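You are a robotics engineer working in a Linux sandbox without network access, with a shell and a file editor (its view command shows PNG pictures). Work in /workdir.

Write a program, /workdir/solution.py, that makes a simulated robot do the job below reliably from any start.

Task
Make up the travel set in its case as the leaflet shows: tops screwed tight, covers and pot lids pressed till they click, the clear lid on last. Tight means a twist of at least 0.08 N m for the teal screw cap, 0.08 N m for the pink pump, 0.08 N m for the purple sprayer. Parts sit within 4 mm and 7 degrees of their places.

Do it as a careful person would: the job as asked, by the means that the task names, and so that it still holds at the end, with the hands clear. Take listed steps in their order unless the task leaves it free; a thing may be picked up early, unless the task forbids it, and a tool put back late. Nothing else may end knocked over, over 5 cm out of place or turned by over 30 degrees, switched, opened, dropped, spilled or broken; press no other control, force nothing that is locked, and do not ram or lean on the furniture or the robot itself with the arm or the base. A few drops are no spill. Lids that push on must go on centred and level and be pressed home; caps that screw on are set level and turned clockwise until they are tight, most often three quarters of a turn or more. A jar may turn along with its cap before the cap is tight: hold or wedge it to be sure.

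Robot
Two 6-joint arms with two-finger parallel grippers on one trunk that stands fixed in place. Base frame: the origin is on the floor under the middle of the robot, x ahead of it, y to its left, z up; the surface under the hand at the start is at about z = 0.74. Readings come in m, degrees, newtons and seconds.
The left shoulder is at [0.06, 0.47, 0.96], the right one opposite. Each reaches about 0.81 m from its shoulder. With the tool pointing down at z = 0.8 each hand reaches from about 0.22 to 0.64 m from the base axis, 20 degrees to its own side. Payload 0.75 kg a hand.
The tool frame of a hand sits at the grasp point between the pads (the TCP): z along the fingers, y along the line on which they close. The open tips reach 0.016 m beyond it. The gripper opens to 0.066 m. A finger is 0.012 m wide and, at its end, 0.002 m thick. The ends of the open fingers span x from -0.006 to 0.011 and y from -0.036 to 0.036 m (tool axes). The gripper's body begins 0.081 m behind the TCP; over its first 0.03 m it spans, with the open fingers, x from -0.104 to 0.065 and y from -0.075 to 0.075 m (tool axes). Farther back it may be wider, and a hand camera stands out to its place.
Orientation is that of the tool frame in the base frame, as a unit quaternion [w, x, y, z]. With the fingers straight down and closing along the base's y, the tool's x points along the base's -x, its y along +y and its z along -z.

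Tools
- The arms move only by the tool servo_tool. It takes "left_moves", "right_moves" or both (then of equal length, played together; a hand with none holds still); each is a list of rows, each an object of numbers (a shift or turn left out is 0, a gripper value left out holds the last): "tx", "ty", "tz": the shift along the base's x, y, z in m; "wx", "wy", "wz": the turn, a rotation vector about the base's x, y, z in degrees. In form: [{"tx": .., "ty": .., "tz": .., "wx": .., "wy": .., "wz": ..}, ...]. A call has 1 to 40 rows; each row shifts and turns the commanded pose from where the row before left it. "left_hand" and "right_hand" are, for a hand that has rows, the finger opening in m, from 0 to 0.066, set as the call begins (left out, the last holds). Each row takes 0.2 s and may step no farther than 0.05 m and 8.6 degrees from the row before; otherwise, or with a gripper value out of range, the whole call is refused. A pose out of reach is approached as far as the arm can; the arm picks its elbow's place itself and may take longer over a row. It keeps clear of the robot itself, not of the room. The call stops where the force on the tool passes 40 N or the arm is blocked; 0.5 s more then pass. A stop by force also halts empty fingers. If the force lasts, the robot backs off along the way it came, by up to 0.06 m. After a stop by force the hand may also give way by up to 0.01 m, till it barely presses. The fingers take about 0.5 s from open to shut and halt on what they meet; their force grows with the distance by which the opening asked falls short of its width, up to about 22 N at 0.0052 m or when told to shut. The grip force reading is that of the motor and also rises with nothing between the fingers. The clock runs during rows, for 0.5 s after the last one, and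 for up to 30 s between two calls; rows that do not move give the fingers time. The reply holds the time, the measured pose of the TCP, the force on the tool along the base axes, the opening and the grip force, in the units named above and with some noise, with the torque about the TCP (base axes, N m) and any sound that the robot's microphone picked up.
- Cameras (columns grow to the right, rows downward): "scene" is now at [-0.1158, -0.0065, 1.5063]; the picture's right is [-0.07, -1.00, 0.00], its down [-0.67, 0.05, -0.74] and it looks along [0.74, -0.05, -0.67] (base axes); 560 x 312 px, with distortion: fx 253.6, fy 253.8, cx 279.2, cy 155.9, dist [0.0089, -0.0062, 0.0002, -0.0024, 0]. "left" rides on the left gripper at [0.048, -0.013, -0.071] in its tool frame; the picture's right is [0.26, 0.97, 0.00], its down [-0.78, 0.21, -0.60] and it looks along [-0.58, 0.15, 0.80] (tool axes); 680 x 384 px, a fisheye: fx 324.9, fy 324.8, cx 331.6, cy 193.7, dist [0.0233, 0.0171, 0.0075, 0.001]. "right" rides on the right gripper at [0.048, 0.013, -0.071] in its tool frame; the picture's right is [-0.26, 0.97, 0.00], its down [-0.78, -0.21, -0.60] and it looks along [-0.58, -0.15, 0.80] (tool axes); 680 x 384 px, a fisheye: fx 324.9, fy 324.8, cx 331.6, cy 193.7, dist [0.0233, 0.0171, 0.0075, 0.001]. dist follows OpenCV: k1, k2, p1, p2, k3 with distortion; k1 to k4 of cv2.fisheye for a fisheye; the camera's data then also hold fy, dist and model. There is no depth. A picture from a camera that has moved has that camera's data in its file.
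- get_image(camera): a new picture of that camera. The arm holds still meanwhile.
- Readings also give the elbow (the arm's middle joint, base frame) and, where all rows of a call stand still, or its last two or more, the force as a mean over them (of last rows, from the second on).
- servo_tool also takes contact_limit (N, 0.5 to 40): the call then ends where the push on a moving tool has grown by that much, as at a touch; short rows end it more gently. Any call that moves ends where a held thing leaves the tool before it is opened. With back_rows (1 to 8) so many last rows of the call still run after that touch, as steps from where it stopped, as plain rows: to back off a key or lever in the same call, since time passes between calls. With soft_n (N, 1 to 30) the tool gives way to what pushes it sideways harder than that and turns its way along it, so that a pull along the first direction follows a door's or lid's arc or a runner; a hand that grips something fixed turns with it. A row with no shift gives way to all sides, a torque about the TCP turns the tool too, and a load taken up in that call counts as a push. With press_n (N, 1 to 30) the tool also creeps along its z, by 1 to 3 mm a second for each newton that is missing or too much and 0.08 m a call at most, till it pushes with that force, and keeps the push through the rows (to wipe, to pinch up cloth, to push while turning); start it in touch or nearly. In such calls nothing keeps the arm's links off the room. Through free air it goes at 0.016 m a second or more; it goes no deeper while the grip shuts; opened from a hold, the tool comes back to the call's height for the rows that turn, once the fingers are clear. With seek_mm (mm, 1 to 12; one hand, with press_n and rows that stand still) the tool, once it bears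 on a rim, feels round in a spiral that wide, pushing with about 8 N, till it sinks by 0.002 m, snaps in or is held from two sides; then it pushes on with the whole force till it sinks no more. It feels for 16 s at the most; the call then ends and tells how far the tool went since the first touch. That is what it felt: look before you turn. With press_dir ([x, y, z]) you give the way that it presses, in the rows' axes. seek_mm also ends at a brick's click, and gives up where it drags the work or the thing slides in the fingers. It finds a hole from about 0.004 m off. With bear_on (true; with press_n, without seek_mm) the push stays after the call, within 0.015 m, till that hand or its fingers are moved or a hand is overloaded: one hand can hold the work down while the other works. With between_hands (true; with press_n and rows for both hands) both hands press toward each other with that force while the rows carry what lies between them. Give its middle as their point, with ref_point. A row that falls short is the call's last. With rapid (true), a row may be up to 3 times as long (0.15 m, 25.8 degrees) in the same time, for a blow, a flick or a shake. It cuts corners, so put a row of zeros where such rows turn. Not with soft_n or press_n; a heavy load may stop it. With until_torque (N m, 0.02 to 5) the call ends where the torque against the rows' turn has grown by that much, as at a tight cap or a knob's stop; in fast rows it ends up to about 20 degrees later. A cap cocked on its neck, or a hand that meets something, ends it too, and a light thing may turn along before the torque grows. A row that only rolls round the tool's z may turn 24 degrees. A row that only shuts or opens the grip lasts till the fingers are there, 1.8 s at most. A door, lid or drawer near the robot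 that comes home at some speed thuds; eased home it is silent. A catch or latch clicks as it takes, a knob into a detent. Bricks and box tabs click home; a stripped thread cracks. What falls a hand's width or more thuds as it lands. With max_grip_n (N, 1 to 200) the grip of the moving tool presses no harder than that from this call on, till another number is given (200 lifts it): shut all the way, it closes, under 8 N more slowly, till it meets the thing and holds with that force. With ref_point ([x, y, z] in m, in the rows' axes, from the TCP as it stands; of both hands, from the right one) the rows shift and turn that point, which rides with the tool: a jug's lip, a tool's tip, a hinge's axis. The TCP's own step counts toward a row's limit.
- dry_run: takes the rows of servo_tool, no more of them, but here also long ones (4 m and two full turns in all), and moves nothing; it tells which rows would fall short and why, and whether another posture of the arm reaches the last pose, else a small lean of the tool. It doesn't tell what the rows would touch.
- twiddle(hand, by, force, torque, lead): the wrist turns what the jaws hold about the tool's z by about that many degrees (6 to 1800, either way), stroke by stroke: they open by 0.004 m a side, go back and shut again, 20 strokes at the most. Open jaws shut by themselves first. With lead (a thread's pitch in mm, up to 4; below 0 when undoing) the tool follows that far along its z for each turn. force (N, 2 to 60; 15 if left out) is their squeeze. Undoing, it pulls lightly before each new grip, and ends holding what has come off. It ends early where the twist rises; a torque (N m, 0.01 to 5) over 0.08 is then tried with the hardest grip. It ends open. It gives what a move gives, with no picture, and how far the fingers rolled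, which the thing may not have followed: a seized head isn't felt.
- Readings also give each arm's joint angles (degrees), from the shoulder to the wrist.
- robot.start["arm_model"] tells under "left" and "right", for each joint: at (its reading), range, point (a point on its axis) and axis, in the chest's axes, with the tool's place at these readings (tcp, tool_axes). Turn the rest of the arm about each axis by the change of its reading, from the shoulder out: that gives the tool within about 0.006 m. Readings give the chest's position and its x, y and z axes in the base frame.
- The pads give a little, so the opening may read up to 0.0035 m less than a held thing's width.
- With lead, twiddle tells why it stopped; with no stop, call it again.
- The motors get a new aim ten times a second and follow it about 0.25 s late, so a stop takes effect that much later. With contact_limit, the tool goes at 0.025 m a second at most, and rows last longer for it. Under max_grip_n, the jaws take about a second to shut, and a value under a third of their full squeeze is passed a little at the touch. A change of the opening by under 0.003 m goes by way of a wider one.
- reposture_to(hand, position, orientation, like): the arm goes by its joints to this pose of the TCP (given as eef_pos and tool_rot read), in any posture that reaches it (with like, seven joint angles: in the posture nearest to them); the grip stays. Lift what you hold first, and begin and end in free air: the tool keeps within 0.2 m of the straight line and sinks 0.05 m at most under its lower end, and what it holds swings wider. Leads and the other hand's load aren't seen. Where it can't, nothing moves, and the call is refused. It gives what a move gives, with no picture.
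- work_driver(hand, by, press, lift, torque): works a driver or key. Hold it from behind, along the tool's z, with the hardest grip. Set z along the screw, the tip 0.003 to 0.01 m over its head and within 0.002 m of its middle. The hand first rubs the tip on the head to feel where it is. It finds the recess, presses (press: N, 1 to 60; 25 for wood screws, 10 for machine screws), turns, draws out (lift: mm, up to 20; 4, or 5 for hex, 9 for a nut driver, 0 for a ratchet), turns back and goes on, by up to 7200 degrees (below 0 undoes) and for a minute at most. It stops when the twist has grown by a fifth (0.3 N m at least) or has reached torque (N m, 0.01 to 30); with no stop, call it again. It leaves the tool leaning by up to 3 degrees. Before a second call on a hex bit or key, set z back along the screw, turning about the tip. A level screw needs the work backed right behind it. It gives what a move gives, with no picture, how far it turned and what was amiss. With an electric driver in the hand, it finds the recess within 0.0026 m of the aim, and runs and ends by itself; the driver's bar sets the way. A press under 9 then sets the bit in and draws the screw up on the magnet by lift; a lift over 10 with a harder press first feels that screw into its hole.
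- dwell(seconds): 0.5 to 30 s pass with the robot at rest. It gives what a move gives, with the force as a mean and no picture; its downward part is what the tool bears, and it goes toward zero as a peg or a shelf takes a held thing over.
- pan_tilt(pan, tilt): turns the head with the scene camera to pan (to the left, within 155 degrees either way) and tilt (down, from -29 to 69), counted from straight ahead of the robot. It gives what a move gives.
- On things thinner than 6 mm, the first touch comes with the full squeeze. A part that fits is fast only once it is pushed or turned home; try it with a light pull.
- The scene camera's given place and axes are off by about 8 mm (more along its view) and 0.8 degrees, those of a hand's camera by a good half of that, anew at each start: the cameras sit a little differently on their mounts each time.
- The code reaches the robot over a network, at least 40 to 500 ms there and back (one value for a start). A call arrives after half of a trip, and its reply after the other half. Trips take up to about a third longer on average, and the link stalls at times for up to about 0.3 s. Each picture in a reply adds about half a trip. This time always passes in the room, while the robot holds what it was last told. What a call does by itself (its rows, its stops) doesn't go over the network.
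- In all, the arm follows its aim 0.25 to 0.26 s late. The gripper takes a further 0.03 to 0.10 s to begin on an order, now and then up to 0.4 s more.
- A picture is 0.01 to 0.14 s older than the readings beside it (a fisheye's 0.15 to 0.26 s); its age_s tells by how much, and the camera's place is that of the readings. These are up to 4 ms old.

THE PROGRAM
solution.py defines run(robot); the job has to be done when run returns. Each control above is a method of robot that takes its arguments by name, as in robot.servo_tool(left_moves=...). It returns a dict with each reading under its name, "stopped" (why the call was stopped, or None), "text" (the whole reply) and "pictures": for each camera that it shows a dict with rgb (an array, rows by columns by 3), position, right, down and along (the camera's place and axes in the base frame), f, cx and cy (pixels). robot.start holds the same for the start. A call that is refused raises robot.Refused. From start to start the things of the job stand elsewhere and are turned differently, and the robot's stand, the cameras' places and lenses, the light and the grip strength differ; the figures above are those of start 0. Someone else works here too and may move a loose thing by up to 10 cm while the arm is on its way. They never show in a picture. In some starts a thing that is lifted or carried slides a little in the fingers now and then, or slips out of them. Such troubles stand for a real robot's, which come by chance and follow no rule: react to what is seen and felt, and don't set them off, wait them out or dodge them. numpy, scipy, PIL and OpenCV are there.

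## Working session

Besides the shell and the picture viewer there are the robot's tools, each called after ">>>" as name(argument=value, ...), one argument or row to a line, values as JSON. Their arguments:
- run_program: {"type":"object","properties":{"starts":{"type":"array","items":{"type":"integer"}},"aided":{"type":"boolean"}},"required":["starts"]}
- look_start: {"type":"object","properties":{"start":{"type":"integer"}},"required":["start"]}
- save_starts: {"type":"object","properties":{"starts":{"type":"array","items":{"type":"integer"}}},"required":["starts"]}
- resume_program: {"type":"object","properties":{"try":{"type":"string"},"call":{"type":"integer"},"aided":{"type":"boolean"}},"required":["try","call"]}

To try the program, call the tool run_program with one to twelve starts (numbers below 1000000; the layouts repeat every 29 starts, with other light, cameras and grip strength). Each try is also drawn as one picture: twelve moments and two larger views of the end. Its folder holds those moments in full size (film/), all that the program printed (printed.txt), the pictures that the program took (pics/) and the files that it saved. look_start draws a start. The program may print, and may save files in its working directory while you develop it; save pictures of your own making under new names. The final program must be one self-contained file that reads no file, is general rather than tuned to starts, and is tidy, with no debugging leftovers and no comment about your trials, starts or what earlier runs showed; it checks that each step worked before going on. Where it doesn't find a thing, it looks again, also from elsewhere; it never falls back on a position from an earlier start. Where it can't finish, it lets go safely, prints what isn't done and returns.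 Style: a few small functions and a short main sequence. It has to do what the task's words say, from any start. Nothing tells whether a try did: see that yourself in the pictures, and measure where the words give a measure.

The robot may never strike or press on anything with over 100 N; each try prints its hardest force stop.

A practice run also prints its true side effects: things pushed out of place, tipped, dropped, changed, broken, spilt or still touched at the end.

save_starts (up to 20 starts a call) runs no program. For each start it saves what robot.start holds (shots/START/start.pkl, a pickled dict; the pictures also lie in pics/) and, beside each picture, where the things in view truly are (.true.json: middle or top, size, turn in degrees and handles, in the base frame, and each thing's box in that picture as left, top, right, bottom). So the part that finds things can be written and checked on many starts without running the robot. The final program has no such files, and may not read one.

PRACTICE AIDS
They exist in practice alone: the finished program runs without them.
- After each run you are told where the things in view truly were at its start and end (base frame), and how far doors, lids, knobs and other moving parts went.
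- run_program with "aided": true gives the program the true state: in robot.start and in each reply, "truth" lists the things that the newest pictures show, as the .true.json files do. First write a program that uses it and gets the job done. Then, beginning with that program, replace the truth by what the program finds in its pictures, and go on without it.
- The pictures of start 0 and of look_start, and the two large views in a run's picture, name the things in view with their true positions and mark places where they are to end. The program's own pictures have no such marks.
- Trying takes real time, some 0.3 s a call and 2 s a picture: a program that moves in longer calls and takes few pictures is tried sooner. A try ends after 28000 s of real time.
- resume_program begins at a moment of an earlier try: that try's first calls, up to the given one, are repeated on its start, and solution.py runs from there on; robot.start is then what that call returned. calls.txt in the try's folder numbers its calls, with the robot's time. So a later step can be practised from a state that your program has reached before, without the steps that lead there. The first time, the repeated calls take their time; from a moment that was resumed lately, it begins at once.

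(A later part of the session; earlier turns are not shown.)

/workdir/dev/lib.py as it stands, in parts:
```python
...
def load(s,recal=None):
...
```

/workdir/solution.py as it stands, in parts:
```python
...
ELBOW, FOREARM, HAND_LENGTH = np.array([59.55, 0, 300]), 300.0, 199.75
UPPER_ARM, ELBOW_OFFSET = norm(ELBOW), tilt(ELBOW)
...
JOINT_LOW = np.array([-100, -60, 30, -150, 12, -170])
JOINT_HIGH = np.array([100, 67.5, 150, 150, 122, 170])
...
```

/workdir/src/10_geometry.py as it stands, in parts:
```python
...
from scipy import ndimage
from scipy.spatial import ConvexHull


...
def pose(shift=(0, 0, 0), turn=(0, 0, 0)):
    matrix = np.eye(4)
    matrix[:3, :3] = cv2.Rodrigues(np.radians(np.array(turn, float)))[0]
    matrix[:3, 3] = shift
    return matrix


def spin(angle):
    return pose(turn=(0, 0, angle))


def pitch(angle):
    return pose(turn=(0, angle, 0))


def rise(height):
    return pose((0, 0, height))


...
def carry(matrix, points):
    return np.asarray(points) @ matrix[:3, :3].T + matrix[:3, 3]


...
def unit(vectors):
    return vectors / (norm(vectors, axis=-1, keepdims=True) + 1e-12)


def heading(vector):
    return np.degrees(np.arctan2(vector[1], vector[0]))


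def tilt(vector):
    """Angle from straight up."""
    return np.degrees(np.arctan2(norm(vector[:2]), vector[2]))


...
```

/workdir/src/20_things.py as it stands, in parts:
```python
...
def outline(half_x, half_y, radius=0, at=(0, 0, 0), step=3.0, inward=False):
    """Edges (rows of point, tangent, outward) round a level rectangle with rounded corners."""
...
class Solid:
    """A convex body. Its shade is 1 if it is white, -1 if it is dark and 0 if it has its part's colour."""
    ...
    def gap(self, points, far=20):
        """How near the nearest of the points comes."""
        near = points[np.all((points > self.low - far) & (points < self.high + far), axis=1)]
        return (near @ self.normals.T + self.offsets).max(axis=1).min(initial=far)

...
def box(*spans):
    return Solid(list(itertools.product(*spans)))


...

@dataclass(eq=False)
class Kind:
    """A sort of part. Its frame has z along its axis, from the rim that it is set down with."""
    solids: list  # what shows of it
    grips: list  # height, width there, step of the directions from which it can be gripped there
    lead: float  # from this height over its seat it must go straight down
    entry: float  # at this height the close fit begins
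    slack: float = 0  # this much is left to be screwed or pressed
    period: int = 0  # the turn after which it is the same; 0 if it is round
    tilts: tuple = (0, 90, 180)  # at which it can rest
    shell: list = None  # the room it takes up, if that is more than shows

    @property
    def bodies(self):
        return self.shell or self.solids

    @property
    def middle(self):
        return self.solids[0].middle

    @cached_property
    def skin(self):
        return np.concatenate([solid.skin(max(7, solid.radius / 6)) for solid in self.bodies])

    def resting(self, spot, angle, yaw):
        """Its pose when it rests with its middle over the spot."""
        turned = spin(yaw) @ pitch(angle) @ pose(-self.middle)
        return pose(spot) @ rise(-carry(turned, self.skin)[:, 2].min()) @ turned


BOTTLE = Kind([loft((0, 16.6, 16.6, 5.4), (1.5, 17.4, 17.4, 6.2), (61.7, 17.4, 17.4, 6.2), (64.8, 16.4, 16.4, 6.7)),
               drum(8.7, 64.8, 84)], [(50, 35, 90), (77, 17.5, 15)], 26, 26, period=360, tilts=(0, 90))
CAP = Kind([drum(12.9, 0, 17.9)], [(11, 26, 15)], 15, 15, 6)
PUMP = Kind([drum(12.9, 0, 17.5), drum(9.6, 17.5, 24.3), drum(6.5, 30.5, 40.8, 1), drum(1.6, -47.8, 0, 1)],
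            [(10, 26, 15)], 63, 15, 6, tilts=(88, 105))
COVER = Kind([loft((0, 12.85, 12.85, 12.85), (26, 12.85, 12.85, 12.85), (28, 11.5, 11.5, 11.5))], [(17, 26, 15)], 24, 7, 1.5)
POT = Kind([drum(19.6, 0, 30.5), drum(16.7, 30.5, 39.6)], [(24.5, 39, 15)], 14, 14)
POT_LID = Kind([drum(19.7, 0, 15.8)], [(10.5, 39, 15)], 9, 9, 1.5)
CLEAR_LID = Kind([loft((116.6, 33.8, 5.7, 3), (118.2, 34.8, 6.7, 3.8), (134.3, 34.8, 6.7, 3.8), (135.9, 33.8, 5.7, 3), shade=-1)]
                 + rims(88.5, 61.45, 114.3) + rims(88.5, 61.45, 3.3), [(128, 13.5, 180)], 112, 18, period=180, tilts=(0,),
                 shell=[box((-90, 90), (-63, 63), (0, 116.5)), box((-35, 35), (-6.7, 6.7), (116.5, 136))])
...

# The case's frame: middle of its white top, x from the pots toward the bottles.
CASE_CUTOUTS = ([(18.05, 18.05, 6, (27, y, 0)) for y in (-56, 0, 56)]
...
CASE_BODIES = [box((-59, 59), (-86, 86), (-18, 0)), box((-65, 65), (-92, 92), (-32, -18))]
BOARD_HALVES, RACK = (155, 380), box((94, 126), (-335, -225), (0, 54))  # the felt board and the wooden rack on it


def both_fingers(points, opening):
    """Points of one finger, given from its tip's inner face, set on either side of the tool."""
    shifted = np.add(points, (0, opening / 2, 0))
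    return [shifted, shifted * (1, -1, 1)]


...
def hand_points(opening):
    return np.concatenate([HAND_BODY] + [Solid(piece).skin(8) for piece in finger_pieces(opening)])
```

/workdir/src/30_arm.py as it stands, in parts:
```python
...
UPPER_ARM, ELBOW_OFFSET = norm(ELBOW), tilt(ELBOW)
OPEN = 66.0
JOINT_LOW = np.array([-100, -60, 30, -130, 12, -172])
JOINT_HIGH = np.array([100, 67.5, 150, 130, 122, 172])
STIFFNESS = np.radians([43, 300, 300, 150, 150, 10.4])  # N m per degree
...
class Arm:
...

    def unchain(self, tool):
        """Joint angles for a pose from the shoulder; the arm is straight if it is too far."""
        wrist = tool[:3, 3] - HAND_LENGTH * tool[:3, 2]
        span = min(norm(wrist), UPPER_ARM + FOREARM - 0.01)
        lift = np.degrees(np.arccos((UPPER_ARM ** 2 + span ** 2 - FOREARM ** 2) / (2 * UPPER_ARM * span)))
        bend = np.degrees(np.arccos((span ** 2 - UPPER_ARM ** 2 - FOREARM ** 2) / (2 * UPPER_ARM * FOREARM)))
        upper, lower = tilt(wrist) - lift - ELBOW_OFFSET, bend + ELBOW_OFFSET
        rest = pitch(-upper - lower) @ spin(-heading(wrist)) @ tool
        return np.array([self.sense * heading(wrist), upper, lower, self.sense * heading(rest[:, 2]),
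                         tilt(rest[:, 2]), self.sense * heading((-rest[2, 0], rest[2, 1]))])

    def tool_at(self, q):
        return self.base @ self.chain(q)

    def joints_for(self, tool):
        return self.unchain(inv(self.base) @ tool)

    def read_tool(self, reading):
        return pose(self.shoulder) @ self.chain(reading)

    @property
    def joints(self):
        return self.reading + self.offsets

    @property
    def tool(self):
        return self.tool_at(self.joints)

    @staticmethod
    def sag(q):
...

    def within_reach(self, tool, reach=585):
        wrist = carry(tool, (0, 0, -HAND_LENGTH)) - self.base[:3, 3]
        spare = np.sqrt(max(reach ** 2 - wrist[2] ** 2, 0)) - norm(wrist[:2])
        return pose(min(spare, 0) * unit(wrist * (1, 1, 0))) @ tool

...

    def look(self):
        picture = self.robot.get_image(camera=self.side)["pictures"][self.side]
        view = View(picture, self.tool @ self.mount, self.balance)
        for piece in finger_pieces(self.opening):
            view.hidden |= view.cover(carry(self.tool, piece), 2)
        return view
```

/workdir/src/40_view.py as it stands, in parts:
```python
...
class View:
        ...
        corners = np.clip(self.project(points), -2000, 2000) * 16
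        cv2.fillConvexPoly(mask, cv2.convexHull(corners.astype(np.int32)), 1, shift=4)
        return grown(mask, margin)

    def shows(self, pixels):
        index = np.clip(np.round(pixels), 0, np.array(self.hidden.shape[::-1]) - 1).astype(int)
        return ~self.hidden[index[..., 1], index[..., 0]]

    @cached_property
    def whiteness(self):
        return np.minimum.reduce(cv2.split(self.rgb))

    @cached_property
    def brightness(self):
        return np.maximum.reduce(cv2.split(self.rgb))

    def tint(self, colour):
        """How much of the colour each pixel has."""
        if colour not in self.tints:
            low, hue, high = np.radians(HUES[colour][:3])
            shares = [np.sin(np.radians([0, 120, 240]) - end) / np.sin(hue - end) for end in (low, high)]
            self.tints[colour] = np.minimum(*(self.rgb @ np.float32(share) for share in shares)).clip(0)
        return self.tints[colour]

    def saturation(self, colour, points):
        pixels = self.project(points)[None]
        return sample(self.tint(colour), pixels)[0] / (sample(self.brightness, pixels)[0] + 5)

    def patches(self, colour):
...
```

View /workdir/v/a.png

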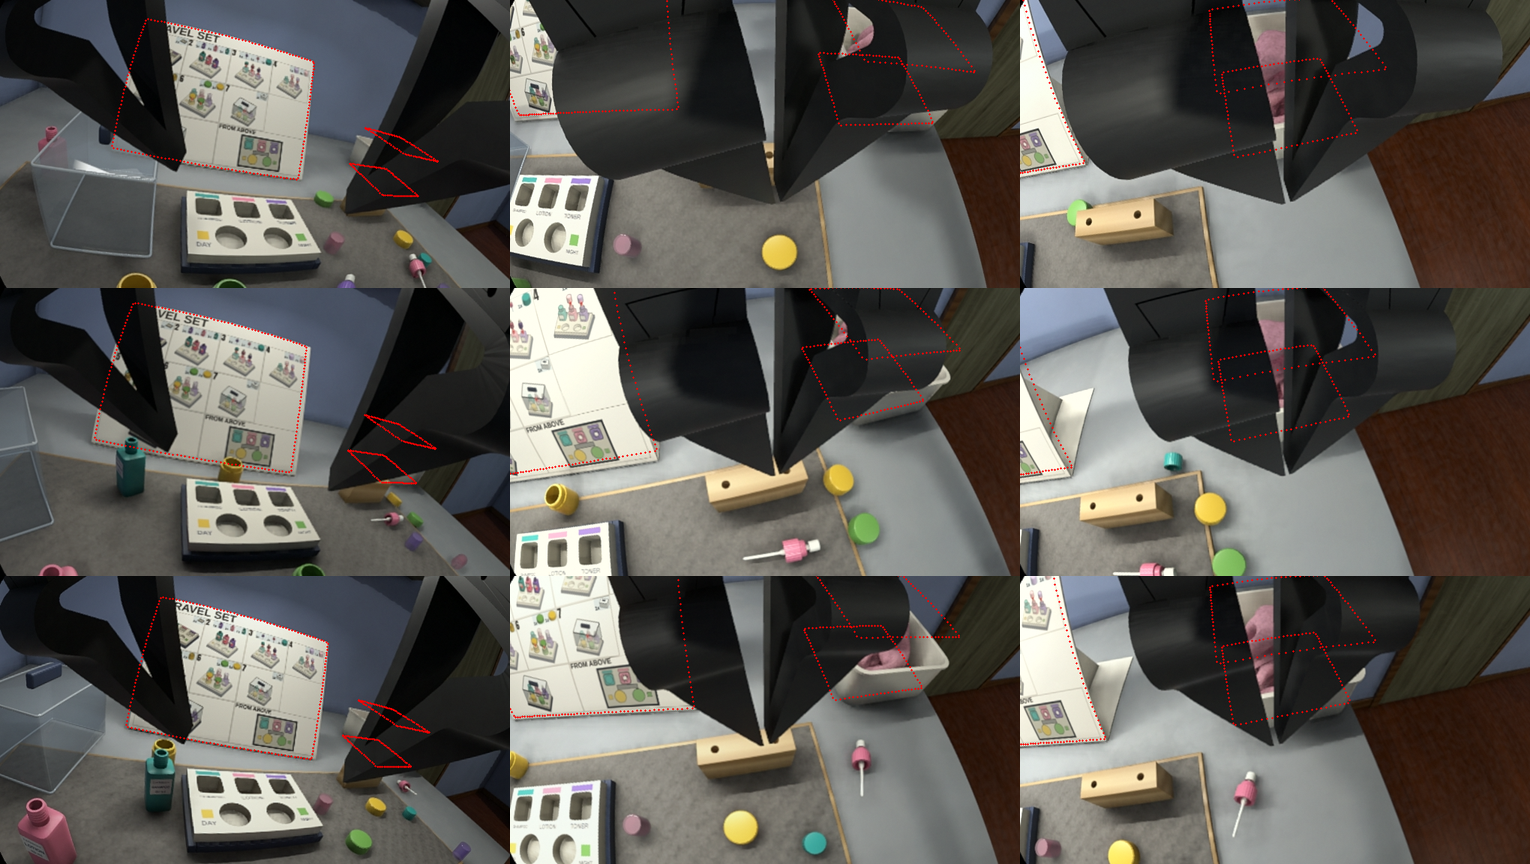

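```bash
cd /workdir && cat dev/e10.py; cut -c1-260 runs/018_start13/log.txt | sed -E 's/ +/ /g' | tail -30; echo; cut -c1-260 runs/019_start13/log.txt | sed -E 's/ +/ /g' | tail -22; python - <<'E'
import pickle
s=pickle.load(open('/workdir/shots/0/start.pkl','rb'));print(s['arm_model']['left']['range'])
E
```

```text
def run(robot):
    (L,R),case=resume(robot,13,'018_start13');a=R
    G=pick(a,pose((392,-173,748)),LID,'green',11,42,12,54,'lid')
    case,T,pt=put(a,case,pose((-29,-32,25.6-9))@spin(3),G,LID,'green',9,'lid','green pot lid')
    line(a,rise(6)@T);st(a,'6');tru(a,'green pot lid',a.side);line(a,rise(2)@T);st(a,'2');tru(a,'green pot lid',a.side)
    for f in(2,5,8,12,16,20,25):
        a.move(a.joints_for(rise(a.tool[2,3]-T[2,3])@T),push=f);st(a,f);tru(a,'green pot lid',a.side)
        if 'click' in a.reply['text']:break
    leave(a,54,'lid');tru(a,'green pot lid')
bot q [ 48.81 17.56 125.61 22.65 13.6 -33.53]
 seen bot_pre [ 0.8 -0.91 -0.05 -0.62 -0.46 0.2 ] 0.920704845814978
 settle [-0.6 0.1 -0.7] [ 0.34 0.1 -0.22]
[shut] t=361.1 tcp [320.57 152.47 807.79] lag [ 0.14 0.57 0.2 -0.68 0.21 0.4 ] F [ 0.2 -0.2 1.3] M [-0.02 -0.02 0.04] w=34.0 g=33.0 
[lift] t=364.8 tcp [320.25 153.19 948.81] lag [ 0.03 -0.58 -0.44 -0.07 0.21 0.01] F [-0.1 0. -1.9] M [-0.01 -0.03 -0.03] w=34.0 g=33.2 
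 inhand bot_lift [ 0.45 -0.75 0.1 0.12 1.32 -0.42] 0.7679324894514767
bot2 q [ 61.06 40.85 82.88 -36.98 47.11 84.66]
 seen bot2_pre [ 2.3 -3.7 -0.29 -0.18 -1.23 -1.37] 0.9265536723163842
 settle [-1.6 -1. -1.6] [-0.5 0.2 -0.6] [-0.21 -0.12 0.4 ]
[shut] t=395.9 tcp [400.13 -44.03 807.96] lag [ 0.11 0.05 0.12 0.23 -0.04 -0.07] F [-0.2 -0.7 1.9] M [ 0.04 -0.08 0.01] w=34.0 g=32.9 
[lift] t=399.5 tcp [398.72 -39.98 948.69] lag [-0.26 -0.78 -0.56 0.47 0.26 -0.61] F [ 0. 0.7 -1.9] M [ 0.02 -0.06 0.01] w=34.0 g=32.9 
 inhand bot2_lift [ 1.58 -0.55 3.37 -0.28 -0.27 0.16] 0.7606382978723404
bot2 q [ 50.12 54.21 54.07 -28.01 55.5 63.38]
 inhand bot2_hover [-0.47 -0.36 0.27 0.56 -0.81 0.04] 0.7842105263157895
 case [-0.4 0.7 0.08 0. -0.01 -0.25] 0.4397905759162304 84
 settle [-0.9 -1.9 -2. ] [-0.6 -0.4 -0.4] [1.2 0.6 0.7] [-1.2 -0.9 -0.9] [ 0.2 0.2 -0.3] [ 0.11 -0. -0.26]
 truth purple travel bottle ([0.52, -0.038, 0.826], 0.0, 1, [0.783, 0.868])
[down [ 1.05 0.5 23.54]] t=413.5 tcp [521.08 -38.18 841.71] lag [ 0.04 1.2 -0.21 0.08 0.65 0.39] F [-0.7 0.5 2.7] M [-0.06 0.06 0.01] w=34.0 g=32.8 
[down [ 1.26 -0.56 16.33]] t=414.4 tcp [521.53 -38.94 834.5 ] lag [ 0.21 0.87 -0.52 -0.02 0.27 0.56] F [-3. -3.1 1.3] M [-0.04 0.05 -0.01] w=34.0 g=33.1 
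[down [ 2.25 0.21 11.27]] t=415.6 tcp [522.26 -38.6 829.43] lag [ 0.37 1. 0.07 0.12 0.22 -0.07] F [ 0.4 -0.3 1.9] M [-0.06 0.04 0. ] w=34.0 g=32.7 
[down [0.91 0.46 5.27]] t=416.6 tcp [521.17 -38.14 823.44] lag [ 0.3 0.91 0.39 -0.05 0.06 -0.12] F [-0.1 -0.3 1.2] M [-0.05 -0.02 0.01] w=34.0 g=33.1 
[down [ 1.15 0.33 -0.29]] t=417.7 tcp [521.39 -38.17 817.88] lag [ 0.31 0.83 0.47 -0.05 0.03 0.39] F [ 0.4 -0.5 2. ] M [-0.06 0.06 -0.02] w=34.0 g=32.3 
 truth purple travel bottle ([0.521, -0.038, 0.796], 0.0, 1, [0.754, 0.839])
 truth purple travel bottle ([0.521, -0.038, 0.796], 0.0, 0, [0.754, 0.838])
 truth green travel pot ([0.465, -0.015, 0.786], 92.0, 0, [0.766, 0.806])
lid q [ 50.11 32.35 103.84 -2.38 31.83 7.11]
 seen lid_pre [0. 0. 0. 0. 0. 0.] 0.0
 settle [ 1. -0.6 0.4] [0.2 0.6 0.2] [ 0.17 0.35 -0.12]
[shut] t=434.9 tcp [ 358.26 -118.69 768.33] lag [-0.1 0.07 -0.24 -0.47 0.2 0.44] F [-0.4 0.3 -0.2] M [-0.01 0.01 -0.01] w=0.0 g=23.2 
[lift] t=439.3 tcp [ 358.74 -117.93 948.83] lag [-0.12 -0.75 -0.35 0.07 0.14 -0.08] F [-0.3 0.2 -0.5] M [-0.02 -0.02 0.01] w=0.0 g=22.9 

 case [-1.4 -0.58 0.08 0.03 -0.02 -0.38] 0.4491525423728814 159
 settle [-0.7 -0.2 -1.1] [-0.9 0.2 -2. ] [ 0.1 -1.2 -2. ] [-0.7 0.3 -2. ] [ 0. 0.4 -1.6] [ 0.17 -0.11 -0.57]
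 truth green pot lid ([0.464, -0.015, 0.82], 59.0, 0, [0.812, 0.828])
[6] t=468.8 tcp [466.84 -12.67 826.59] lag [ 0.15 0.86 0.7 -0.04 -0.25 0.44] F [-0.1 -0.5 0.7] M [-0.04 0.02 0. ] w=38.4 g=33.5 
 truth green pot lid ([0.464, -0.015, 0.812], 58.0, 0, [0.804, 0.82])
[2] t=469.8 tcp [466.07 -13.56 820.11] lag [ 0.26 0.53 0.94 0.05 -0.67 0.05] F [-1.5 -2.2 1.3] M [-0.03 0.04 0.06] w=38.4 g=32.7 
 truth green pot lid ([0.464, -0.015, 0.808], 58.0, 0, [0.8, 0.816])
[2] t=470.8 tcp [465.81 -13.22 818.67] lag [ 0.24 -0.77 0.52 0.13 -0. -0.31] F [4.5 4.8 0.1] M [-0.04 0.07 -0.07] w=38.4 g=33.2 
 truth green pot lid ([0.464, -0.015, 0.806], 59.0, 0, [0.798, 0.815])
[5] t=471.8 tcp [465.41 -13.39 818.57] lag [ 0.23 -0.22 0.58 0.1 -0.05 0. ] F [2.3 1.7 1.3] M [-0.02 -0.05 -0.04] w=38.4 g=33.0 
 truth green pot lid ([0.464, -0.015, 0.806], 59.0, 0, [0.798, 0.814])
[8] t=472.9 tcp [465.14 -13.62 818.48] lag [ 0.21 0.52 0.49 0.19 -0.11 0.42] F [-0.7 -1.9 2. ] M [-0.03 0.03 0.02] w=38.4 g=33.2 
 truth green pot lid ([0.463, -0.015, 0.806], 59.0, 0, [0.798, 0.815])
[12] t=473.9 tcp [465.32 -13.2 818.14] lag [ 0.16 1.24 0.73 0.1 -0.17 0.15] F [-2.6 -2.8 5.3] M [ 0.05 -0.03 0.05] w=38.4 g=33.5 
 truth green pot lid ([0.464, -0.015, 0.806], 58.0, 0, [0.798, 0.814])
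[16] t=474.9 tcp [465.12 -13.31 817.98] lag [ 0.12 1.33 1.19 0.1 0.15 -0.35] F [0.4 0.2 6.5] M [ 0.06 -0.06 -0.03] w=38.4 g=33.2 
 truth green pot lid ([0.463, -0.015, 0.806], 59.0, 0, [0.798, 0.814])
[20] t=475.9 tcp [465.96 -13.23 816.92] lag [ 0.14 2.09 1.44 0.09 -0.02 -0.11] F [-1.6 -2.1 12.6] M [ 0.03 -0.04 -0.02] w=38.4 g=33.0 heard: snap
 truth green pot lid ([0.464, -0.015, 0.805], 59.0, 0, [0.797, 0.813])
[25] t=477.0 tcp [466.04 -13.24 816.92] lag [ 0.22 1.89 2.32 0.09 -0.07 0.45] F [ 4. 2.8 15.5] M [-0.05 -0.01 0.06] w=38.4 g=33.3 
 truth green pot lid ([0.464, -0.015, 0.805], 59.0, 0, [0.797, 0.813])
 truth green pot lid ([0.465, -0.014, 0.805], 59.0, 0, [0.797, 0.813])
[[-175.0, 175.0], [-104.0, 70.0], [0.0, 0.0], [2.0, 178.0], [-175.0, 175.0], [-105.0, 126.0], [-175.0, 175.0]]
```

```bash
cd /workdir && grep -l until_torque dev/e*.py; cat dev/e8.py; for r in 016 017; do cut -c1-300 runs/${r}_start13/log.txt | sed -E 's/ +/ /g; s/lag \[[^]]*\]//' | tail -22; echo; done
```

```text
dev/e9.py
def run(robot):
    (L,R),case=resume(robot,13);a=L;N='teal travel bottle'
    obj=pose((438,265,748),(0,0,176+180));G=rise(54)@pitch(180-25)
    a.move(a.joints_for(rise(130)@obj@G),opening=60)
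    line(a,obj@G);settle(a,obj@G)
    a.drive(rest=1,opening=0);st(a,'shut')
    line(a,rise(80)@obj@G);keep(a,'lift')
    W=case@pose((27,56,0))
    a.move(a.joints_for(rise(50)@W@G));line(a,rise(15)@W@G);line(a,rise(4)@W@G);settle(a,rise(4)@W@G,point=(0,0,50));keep(a,'hover')
    for z in(-3,-10,-20,-28):line(a,rise(z)@W@G,pace=4);st(a,z)
    tru(a,N,'left')
    a.drive(rest=1,opening=50);line(a,rise(80)@W@G);keep(a,'after');tru(a,N);tru(a,'travel case')
    N='teal screw cap';obj=pose((315,-50,748));G=grip(12,-64,20)
    a.move(a.joints_for(rise(140)@obj@G),opening=45);line(a,rise(30)@obj@G);keep(a,'cap_pre');line(a,obj@G);settle(a,obj@G);keep(a,'cap_at')
    a.drive(rest=1,opening=0);st(a,'shut');keep(a,'cap_shut');line(a,rise(130)@obj@G);keep(a,'cap_lift');tru(a,N,'left')
    W=W@rise(58);G=grip(12,0,20)
    a.move(a.joints_for(rise(40)@W@G));line(a,rise(15)@W@G);line(a,rise(4)@W@G);settle(a,rise(4)@W@G);keep(a,'cap_hover');tru(a,N,'left')
    R.move(R.joints_for(hand_pose((450,-20,870),50,45)),rest=2);keep(R,'side0')
    for z in(0,-3,-6,-9,-12):line(a,rise(z)@W@G,pace=4);st(a,z);tru(a,N,'left')
    keep(a,'cap_on');keep(R,'side1')
pot q [ 36.91 26.17 112.5 1.72 26.57 -4.91]
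 seen pot_pre [ 1.35 -0.88 -0.38 -1.58 -2.46 1.32] 0.9664429530201343
 settle [-0.3 -0.9 0.5] [-2.1 0.3 0.4] [-0.7 -0. 0.6] [ 0.45 -0.15 -0.36]
[shut] t=300.9 tcp [410.74 210.05 784.62]  F [ 0.1 -0.2 0.1] M [ 0.02 -0.05 0. ] w=37.2 g=33.1 
[lift] t=304.4 tcp [412.23 208.27 914.3 ]  F [ 0.5 -0.3 1. ] M [0.05 0. 0. ] w=0.1 g=23.5 stopped in row 15 (left hand): the held thing left the tool; the commanded pose is now the measured one stopped in row 15 (left hand): the held thing left the tool; 

[0] t=301.7 tcp [412.2 210.52 785.02]  F [-0.3 0.7 -0.4] M [ 0. 0.02 -0.02] w=37.1 g=33.2 
 truth green travel pot ([0.411, 0.211, 0.768], 94.0, 0, [0.748, 0.789])
[6] t=302.9 tcp [410.11 209.62 788.31]  F [-0.7 0. -2.5] M [-0.01 -0.05 0. ] w=37.1 g=32.3 
 truth green travel pot ([0.409, 0.21, 0.772], 94.0, 0, [0.752, 0.792])
[15] t=304.3 tcp [410.56 209.55 797.99]  F [ 1. -0.3 -3.2] M [-0.03 -0.02 -0.03] w=37.1 g=32.7 
 truth green travel pot ([0.41, 0.21, 0.782], 94.0, 0, [0.761, 0.802])
[30] t=305.7 tcp [409.98 209.95 813.55]  F [-0.3 -1. -2.1] M [-0.04 -0.02 0.01] w=37.1 g=33.0 
 truth green travel pot ([0.409, 0.21, 0.797], 94.0, 0, [0.777, 0.817])
[50] t=307.3 tcp [411.7 209.84 833.78]  F [ 0.9 -0.5 -1.1] M [-0.01 0.01 -0.07] w=37.1 g=33.0 
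 truth green travel pot ([0.411, 0.21, 0.817], 94.0, 0, [0.797, 0.838])
[80] t=309.1 tcp [411.58 210.27 862.98]  F [-0.6 -0.1 -1.5] M [-0.07 -0.02 0.02] w=37.1 g=33.4 
 truth green travel pot ([0.41, 0.211, 0.847], 94.0, 0, [0.827, 0.867])
[120] t=311.1 tcp [410.54 210.65 902.94]  F [ 0.5 -0.4 -2.5] M [-0.06 0.01 -0.02] w=37.1 g=33.1 
 truth green travel pot ([0.41, 0.211, 0.886], 93.0, 0, [0.866, 0.906])
[160] t=313.1 tcp [410.41 210.04 943.28]  F [ 0.3 0.6 -2.3] M [ 0.01 0.01 -0.05] w=37.1 g=32.7 
 truth green travel pot ([0.409, 0.21, 0.927], 94.0, 0, [0.906, 0.947])
```

```bash
cd /workdir && cat dev/e9.py; for r in 012 013 014; do echo $r; cut -c1-420 runs/${r}_start13/log.txt | sed -E 's/ +/ /g; s/lag \[[^]]*\]//' | tail -16; echo; done
```

```text
def run(robot):
    (L,R),case=resume(robot,13,'013_start13');a=L;N='teal screw cap'
    G=grip(12,0,20);W=pose((523.2,73,823))
    def regrip(**k):
        b=heading(-a.tool[:,0]);a.move(a.joints);a.drive(rest=1,opening=42)
        a.move(*[a.joints_for(W@spin(x)@G) for x in np.linspace(b,0,10)[1:]]);settle(a,W@G,2,.8);a.drive(rest=1,opening=0,**k);st(a,'regrip')
    def both():
        r=robot.get_image(camera='right');log('    ',[(t['centre'],t['yaw']) for t in[TR(r,n) for n in(N,'teal travel bottle','travel case')]])
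    regrip()
    for i in range(2):
        a.move(*[a.joints_for(W@spin(x)@G) for x in range(-5,-96,-5)],push=3,until_torque=.1);st(a,'until');log(heading(-a.tool[:,0]));both();a.drive(rest=4);st(a,'rest')
        regrip()
    for g in(5,10,200):
        regrip(max_grip_n=g)
        for b in(-4,-8,-12,-20,-30):
            a.move(a.joints_for(W@spin(b)@G),push=3,rest=3);st(a,f'g{g} {b}');both()
012
 truth travel case ([0.496, 0.018, 0.764], -90.0, 0, [0.748, 0.78])
 settle [ 2.2 -1.8 0.7] [-0.3 -0.1 0.2] [ 0.36 0.13 -0.63]
[shut] t=123.0 tcp [315.25 -49.75 769.55]  F [-1.9 4.2 0.5] M [-0.06 -0.04 0.04] w=23.8 g=33.0 
 truth teal screw cap ([0.314, -0.048, 0.889], -64.0, 2, [0.879, 0.899])
 settle [-0.2 -1.8 -1.7] [ 0.8 1. -0.8] [ 0.6 -0.3 0.7] [-0.8 0.9 0.7] [ 0.2 -0.4 1.7] [0.21 0.07 0.17]
 truth teal screw cap ([0.521, 0.075, 0.851], 0.0, 2, [0.842, 0.861])
[0] t=141.6 tcp [521.59 74.34 861.17]  F [-1.2 0.7 1.5] M [ 0.04 0.04 -0.01] w=23.8 g=33.0 
 truth teal screw cap ([0.52, 0.075, 0.851], 0.0, 2, [0.841, 0.86])
[-3] t=142.6 tcp [522.48 73.14 861.43]  F [-0.4 0.4 1.3] M [ 0.05 0.04 -0.04] w=23.8 g=32.9 
 truth teal screw cap ([0.521, 0.073, 0.851], 0.0, 2, [0.841, 0.86])
[-6] t=143.6 tcp [522.41 72.93 857.63]  F [-0.8 1.3 1.7] M [ 0.02 0.02 -0.02] w=23.8 g=32.7 
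 truth teal screw cap ([0.521, 0.073, 0.847], 0.0, 2, [0.838, 0.857])
[-9] t=144.8 tcp [522.36 73.37 854.31]  F [ 0.6 -0.7 1.5] M [ 0.03 0.01 -0.01] w=23.8 g=33.2 
 truth teal screw cap ([0.521, 0.074, 0.844], 0.0, 2, [0.834, 0.853])
[-12] t=145.8 tcp [523.02 72.22 852.29]  F [0.2 0. 1. ] M [-0.03 0.05 0. ] w=23.8 g=33.2 
 truth teal screw cap ([0.522, 0.072, 0.842], 0.0, 3, [0.832, 0.852])

013
[7 -40] t=252.4 tcp [521.65 72.45 849.98]  F [ 3.4 -4.1 0.1] M [-0.1 -0.04 0.04] w=24.9 g=32.7 
[7 -60] t=254.1 tcp [521.17 72.19 849.83]  F [-3.6 1.9 3.1] M [-0.05 0. 0.01] w=24.9 g=33.0 
[7 -80] t=255.7 tcp [520.83 71.31 849.53]  F [-4.5 3. 4. ] M [0.02 0.08 0.03] w=24.9 g=33.4 
 truth teal screw cap ([0.52, 0.074, 0.833], 82.0, 1, [0.824, 0.842])
 truth travel case ([0.495, 0.017, 0.764], -90.0, 0, [0.748, 0.78])
 settle [ 0.6 -1.3 0.1] [-0.4 0.4 -0.4] [ 0.82 0.24 -0.58]
[regrip] t=263.5 tcp [524.32 72.44 850.23]  F [-1. 1.8 1.5] M [-0.01 -0.03 0.03] w=24.2 g=32.5 
[8 -20] t=265.2 tcp [522.27 72.47 850.08]  F [ 4.9 -5.4 0.4] M [-0.08 -0.03 0.06] w=24.2 g=33.0 
[8 -40] t=266.8 tcp [521.46 72.38 850.04]  F [ 3. -5. 1.4] M [-0.12 0.07 0.03] w=24.2 g=32.7 
[8 -60] t=268.4 tcp [521.21 71.67 850.04]  F [-2.4 1.7 2.4] M [-0.07 0.04 0.06] w=24.2 g=32.7 
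[8 -80] t=270.1 tcp [520.96 71.79 849.73]  F [-3.2 1. 2.2] M [0.03 0.05 0.2 ] w=24.2 g=33.4 
 truth teal screw cap ([0.52, 0.074, 0.833], 1.0, 1, [0.823, 0.842])
 truth travel case ([0.495, 0.017, 0.764], -90.0, 0, [0.748, 0.78])
 settle [ 0.1 -2.3 0.7] [ 0.4 -0.4 0.3] [ 0.71 -0.19 -0.84]
[regrip] t=277.8 tcp [523.93 72.9 849.83]  F [-2.8 4.1 0.6] M [ 0.01 -0.09 0. ] w=24.2 g=32.8 
 truth teal screw cap ([0.522, 0.073, 0.832], 2.0, 0, [0.823, 0.841])

014
[g10 -20] t=324.2 tcp [523.03 72.38 838.41]  F [ 3.9 -4.6 0.4] M [0. 0.01 0.18] w=24.7 g=11.9 
 [([0.521, 0.073, 0.832], -8.0), ([0.521, 0.073, 0.796], 172.0), ([0.49, 0.02, 0.764], -94.0)]
[g10 -30] t=326.1 tcp [523.52 71.75 838.56]  F [ 4.4 -5. 0.9] M [-0.03 -0.04 0.11] w=24.8 g=9.9 
 [([0.521, 0.074, 0.832], -8.0), ([0.521, 0.073, 0.796], 172.0), ([0.49, 0.02, 0.764], -94.0)]
 settle [ 0.6 -0.1 5.7] [-0.54 -0.22 -0.43]
[regrip] t=331.6 tcp [523.53 72.84 839.43]  F [-2.3 3. 0.8] M [ 0.02 -0.02 -0.02] w=24.0 g=32.9 
[g200 -4] t=333.0 tcp [523.37 72.63 839.37]  F [ 4.2 -3.8 0. ] M [-0.03 -0.06 0.09] w=23.8 g=33.2 
 [([0.521, 0.073, 0.832], -8.0), ([0.521, 0.073, 0.796], 172.0), ([0.49, 0.02, 0.764], -95.0)]
[g200 -8] t=334.7 tcp [523.04 72.74 839.28]  F [ 3.9 -3.6 1.1] M [ 0.07 -0.01 0.28] w=23.7 g=32.8 
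 [([0.521, 0.073, 0.832], -8.0), ([0.521, 0.073, 0.796], 172.0), ([0.49, 0.02, 0.764], -95.0)]
[g200 -12] t=336.3 tcp [523.44 72.57 839.34]  F [ 4.5 -3.9 2. ] M [0.04 0.03 0.28] w=23.7 g=32.6 
 [([0.522, 0.073, 0.832], -11.0), ([0.522, 0.073, 0.796], 169.0), ([0.488, 0.021, 0.764], -97.0)]
[g200 -20] t=337.9 tcp [522.21 71.56 839.17]  F [ 2.9 -4.9 0.2] M [0.03 0.07 0.33] w=23.7 g=33.3 
 [([0.521, 0.072, 0.832], -18.0), ([0.521, 0.072, 0.796], 162.0), ([0.48, 0.025, 0.764], -105.0)]
[g200 -30] t=339.7 tcp [521.94 71.02 839.16]  F [ 3.7 -4.5 1.1] M [0.03 0.02 0.3 ] w=23.7 g=32.9 
 [([0.521, 0.072, 0.832], -28.0), ([0.521, 0.072, 0.796], 152.0), ([0.473, 0.032, 0.764], -114.0)]
```

```bash
cd /workdir && python - <<'E'
import re
def sub(f,a,b,n=1):
    s=open(f).read();assert s.count(a)>=1,(f,a);open(f,'w').write(s.replace(a,b) if n==0 else s.replace(a,b,n))
def between(f,a,b,new):
    s=open(f).read();i=s.index(a);j=s.index(b,i) if b else len(s);open(f,'w').write(s[:i]+new+s[j:])
open('dev/ed.py','w').write('''def sub(f,a,b,n=1):
    import glob;f=glob.glob(f'/workdir/src/{f}*')[0] if isinstance(f,int) else f
    s=open(f).read();assert s.count(a)>=1,(f,a);open(f,'w').write(s.replace(a,b) if n==0 else s.replace(a,b,n))
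def between(f,a,b,new):
    import glob;f=glob.glob(f'/workdir/src/{f}*')[0] if isinstance(f,int) else f
    s=open(f).read();i=s.index(a);j=s.index(b,i+1) if b else len(s);open(f,'w').write(s[:i]+new+s[j:])
''')
exec(open('dev/ed.py').read())
sub(10,"from scipy.spatial import ConvexHull\n","from scipy.sparse.csgraph import dijkstra\nfrom scipy.spatial import ConvexHull\nfrom scipy.spatial.transform import Rotation\n")
sub(10,"np.arctan2(vector[1], vector[0])","np.arctan2(vector[..., 1], vector[..., 0])")
sub(10,"np.arctan2(norm(vector[:2]), vector[2])","np.arctan2(norm(vector[..., :2], axis=-1), vector[..., 2])")
between(30,"    def unchain","    def tool_at",'''    def unchain(self, tools):
        """Joint angles for one or more poses from the shoulder; the arm is straight if it is too far."""
        wrist = tools[..., :3, 3] - HAND_LENGTH * tools[..., :3, 2]
        span = np.clip(norm(wrist, axis=-1), 10, UPPER_ARM + FOREARM - 0.01)
        lift = np.degrees(np.arccos((UPPER_ARM ** 2 + span ** 2 - FOREARM ** 2) / (2 * UPPER_ARM * span)))
        bend = np.degrees(np.arccos((span ** 2 - UPPER_ARM ** 2 - FOREARM ** 2) / (2 * UPPER_ARM * FOREARM)))
        upper, lower = tilt(wrist) - lift - ELBOW_OFFSET, bend + ELBOW_OFFSET
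        forearm = Rotation.from_euler("ZY", np.stack([heading(wrist), upper + lower], axis=-1), degrees=True)
        rest = forearm.inv().as_matrix() @ tools[..., :3, :3]
        return np.stack([self.sense * heading(wrist), upper, lower, self.sense * heading(rest[..., 2]),
                         tilt(rest[..., 2]), self.sense * heading(rest[..., 2, :] * (-1, 1, 1))], axis=-1)

''')
between(30,"    def within_reach","    def look",'''    def raised(self, tool, height):
        """The pose so much higher, drawn in as far as the arm's reach demands."""
        wrist = carry(rise(height) @ tool, (0, 0, -HAND_LENGTH)) - self.base[:3, 3]
        spare = np.sqrt(max(REACH ** 2 - wrist[2] ** 2, 0)) - norm(wrist[:2])
        return pose(min(spare, 0) * unit(wrist * (1, 1, 0))) @ rise(height) @ tool

    def strain(self, tools):
        """How awkward one or more poses are for the arm; inf if out of its range."""
        q = self.joints_for(tools)
        excess = [(58 - q[..., 2]) / 10, (28 - q[..., 4]) / 8, (abs(q[..., 3]) - 70) / 30, (abs(q[..., 5]) - 120) / 50]
        return np.where(np.all((q > JOINT_LOW) & (q < JOINT_HIGH), axis=-1), np.maximum(excess, 0).sum(axis=0), np.inf)

''')
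sub(30,"OPEN = 66.0\n","REACH = 595\n")
sub(30,"[-100, -60, 30, -130, 12, -172]","[-100, -60, 32, -130, 12, -168]")
sub(30,"[100, 67.5, 150, 130, 122, 172]","[100, 67.5, 150, 130, 121, 168]")
# things
between(20,"@dataclass(eq=False)\nclass Kind","    @property\n    def bodies",'''OPEN, PINCH = 66.0, np.array([3.5, 0, 9])  # the widest opening; the point of the tool that holds a part


def hold_at(height, bearing, angle, back=0):
    """The tool's pose on a part, at that angle to the part's axis."""
    return rise(height) @ spin(bearing) @ pose((-back * np.sign(angle), 0, 0), (0, 180 - angle, 0)) @ pose(-PINCH)


@dataclass
class Grip:
    """Where a part can be gripped."""
    height: float
    width: float
    step: int = 15  # between the directions from which it can be
    back: float = 0  # how far off the axis, toward the hand
    cost: float = 0

    @property
    def opening(self):
        return self.width + 12


@dataclass(eq=False)
class Kind:
    """A sort of part. Its frame has z along its axis, from the rim that it is set down with."""
    solids: list  # what shows of it
    grips: list
    lead: float  # from this height over its seat it must go straight down
    entry: float  # at this height the close fit begins
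    slack: float = 0  # this much is left to be screwed or pressed
    period: int = 0  # the turn after which it is the same; 0 if it is round
    tilts: tuple = (0, 90, 180)  # at which it can rest
    shell: list = None  # the room it takes up, if that is more than shows

''')
sub(20,'''    def resting(self''','''    @cached_property
    def holds(self):
        """The ways to hold it: each a grip with those poses of the tool that come to the same."""
        ways = []
        for grip, angle in itertools.product(self.grips, range(-120, 121, 10)):
            period = self.period or grip.step
            hand = carry(hold_at(grip.height, 0, angle, grip.back), hand_points(grip.opening))
            if min(solid.gap(hand) for solid in self.bodies) > 3:
                ways += [(grip, [hold_at(grip.height, bearing, angle, grip.back) for bearing in range(first, 360, period)])
                         for first in range(0, period, grip.step)]
        return [grip for grip, _ in ways], np.array([tools for _, tools in ways])

    def resting(self''')
sub(20,"[(50, 35, 90), (77, 17.5, 15)], 26, 26, period=360, tilts=(0, 90))","[Grip(50, 35, 90), Grip(77, 17.5, 30, cost=4)], 26, 26, period=360, tilts=(0, 90))")
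sub(20,"[(11, 26, 15)]","[Grip(11, 26)]");sub(20,"[(10, 26, 15)]","[Grip(10, 26)]");sub(20,"[(17, 26, 15)]","[Grip(17, 26)]")
sub(20,"[(24.5, 39, 15)]","[Grip(26.5, 39)]");sub(20,"[(10.5, 39, 15)]","[Grip(10.5, 39)]")
sub(20,"[(128, 13.5, 180)], 112, 18, period=180, tilts=(0,),","\n                 [Grip(128, 13.5, 180), Grip(128, 13.5, 180, back=22, cost=2)], 112, 18, period=180, tilts=(0,),")
sub(20,"3.3), \n","3.3),\n")
between(20,"@dataclass(eq=False)\nclass Part","# The case's frame",'''@dataclass(eq=False)
class Part:
    name: str
    colour: str
    kind: Kind
    seat: np.ndarray  # where it belongs, in the case's frame
    base: "Part" = None  # what it goes on
    place: np.ndarray = None  # where it is, if that is known
    last_seen: np.ndarray = None
    clues: np.ndarray = None  # what speaks for each of the ways round that look alike
    seated: bool = False
    done: bool = False

    @property
    def middle(self):
        return carry(self.place, self.kind.middle)

    def lose(self):
        self.last_seen, self.place, self.clues, self.seated = self.middle, None, None, False


def leaflet():
    """The parts in the order of the leaflet's steps. The bottles' labels face the pots."""
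    square, circular = {"teal": 56, "pink": 0, "purple": -56}, {"yellow": 32, "green": -32}
    steps = [(colour, "bottle", BOTTLE, (27, y, -26)) for colour, y in square.items()]
    steps += [("teal", "screw cap", CAP, (27, 56, 43)), ("pink", "pump", PUMP, (27, 0, 43)), ("purple", "sprayer", PUMP, (27, -56, 43))]
    steps += [(colour, "cover", COVER, (27, square[colour], 60.5)) for colour in ("pink", "purple")]
    steps += [(colour, "pot", POT, (-29, y, -14)) for colour, y in circular.items()]
    steps += [(colour, "pot lid", POT_LID, (-29, y, 17)) for colour, y in circular.items()]
    parts, topmost = [], {}
    for colour, name, kind, at in steps:
        topmost[colour] = Part(f"{colour} {name}", colour, kind, pose(at, (0, 0, 180)), topmost.get(colour))
        parts.append(topmost[colour])
    return parts + [Part("clear lid", "navy", CLEAR_LID, pose((0, 0, -18), (0, 0, 90)))]


''')
between(20,"BOARD_HALVES, RACK","\n\ndef both_fingers",'''CASE_MARKS = {"teal": (51, 56), "pink": (51, 0), "purple": (51, -56), "yellow": (-29, 67), "green": (-29, -67)}

# In the felt board's frame: its rack, and the room to be left for the basket and the wall.
BOARD_HALVES = (155, 380)
FIXTURES = [box((94, 126), (-335, -225), (0, 54)), box((200, 420), (-660, -425), (-8, 122)), box((-300, 600), (620, 900), (-8, 700))]

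# The leaflet on its stand, from the middle of its lower edge.
SHEET_EDGES = outline(148.5, 210, at=(148.5, 0, 0), step=12) @ pitch(62.5)[:3, :3]
SHEET_BODY = Solid([(x, y, z) for x, z in ((0, 0), (137, 263), (193, 0)) for y in (-210, 210)])
TRUNK = box((-300, 130), (-560, 560), (0, 1000))
''')
E
cat dev/b7.py; python - <<'E'
import json,glob
for t in json.load(open(glob.glob('/workdir/shots/13/pics/*scene*.true.json')[0]))['things'][:9:2]: print(t)
E
```

```text
exec(open('dev/lib.py').read())
ims=[];U={}
def prof(v,p,P,end):
    sk=p.kind.skin;z=sk[:,2].max()*end;r=norm(sk[abs(sk[:,2]-z)<3,:2],axis=1).max()
    e=local(P,v.eye)-(0,0,z);fac=unit(e)[2]*(2*end-1)
    rings=np.array([ring(z,k*r,k*r,k*r) for k in(.3,.6,.88)]);px=v.project(carry(P,rings))
    t=sample(v.tint(p.colour),px);b=sample(v.brightness,px)
    s=t/(b+5)
    return fac,norm(e),1-np.median(t[:2])/np.median(t[2]),1-np.median(s[:2])/np.median(s[2]),np.median(s[:2]),carry(P,rings[2])
for s in DS:
    V,case,T,sv,A=load(s);sc=Scene(case)
    for col in('navy','teal','pink','purple','yellow','green'):sc.recognise([p for p in sc.parts if p.colour==col],V)
    print(s,[p.name for p in sc.parts if p.place is None or norm(mid(p)-T[tn(p)]['c'])>4])
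    for p in sc.parts:
        if p.kind not in(CAP,COVER,POT,POT_LID) or p.place is None:continue
        if T[tn(p)]['tilt']<40:
            for v in sc.nearest_views(p,V,p.place,3):
                f=sc.fit(p,[v],p.place,(2,2,.5,1,1,1),(4,2));r=prof(v,p,f.place,int(f.place[2,2]>0))
                if r[0]>.4 and f.share>.7:U.setdefault(p.name.split(' ',1)[1],[]).append(r[2:4])
            continue
        for v in sc.nearest_views(p,V,p.place,4):
            f=sc.fit(p,[v],p.place,(2,2,.5,1,1,1),(4,2));a,b=sorted((prof(v,p,f.place,e) for e in(0,1)),key=lambda r:-r[0])
            im=crop(v,mid(p),28,170,a[5][::3])
            cv2.putText(im,'f%.2f d%d'%a[:2],(2,12),0,.45,(255,255,255));cv2.putText(im,'t%.2f s%.2f %.2f'%(a[2],a[3],a[4]/b[4]),(2,164),0,.45,(255,255,255));ims.append(im)
mont(ims,'v/a.png',8,1,False)
for k,u in U.items():print(k,len(u),np.percentile(u,[0,10,50,90,100],axis=0).T)
{'name': 'teal travel bottle', 'centre': [0.438, 0.265, 0.79], 'size': [0.035, 0.035, 0.084], 'yaw': 176.0, 'tilt': 0, 'foot_top_z': [0.748, 0.832], 'box': [228, 136, 241, 154]}
{'name': 'purple travel bottle', 'centre': [0.321, 0.153, 0.79], 'size': [0.035, 0.035, 0.084], 'yaw': -61.0, 'tilt': 0, 'foot_top_z': [0.748, 0.832], 'box': [251, 163, 263, 183]}
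{'name': 'green travel pot', 'centre': [0.41, 0.211, 0.768], 'size': [0.039, 0.039, 0.04], 'yaw': 93.0, 'tilt': 0, 'foot_top_z': [0.748, 0.788], 'box': [242, 148, 252, 161]}
{'name': 'teal screw cap', 'centre': [0.315, -0.05, 0.757], 'size': [0.026, 0.026, 0.018], 'yaw': -60.0, 'tilt': 0, 'foot_top_z': [0.748, 0.766], 'box': [309, 179, 317, 188]}
{'name': 'purple sprayer', 'centre': [0.519, -0.312, 0.76], 'size': [0.026, 0.026, 0.089], 'yaw': 149.0, 'tilt': 88, 'foot_top_z': [0.745, 0.775], 'box': [369, 140, 390, 153]}
```

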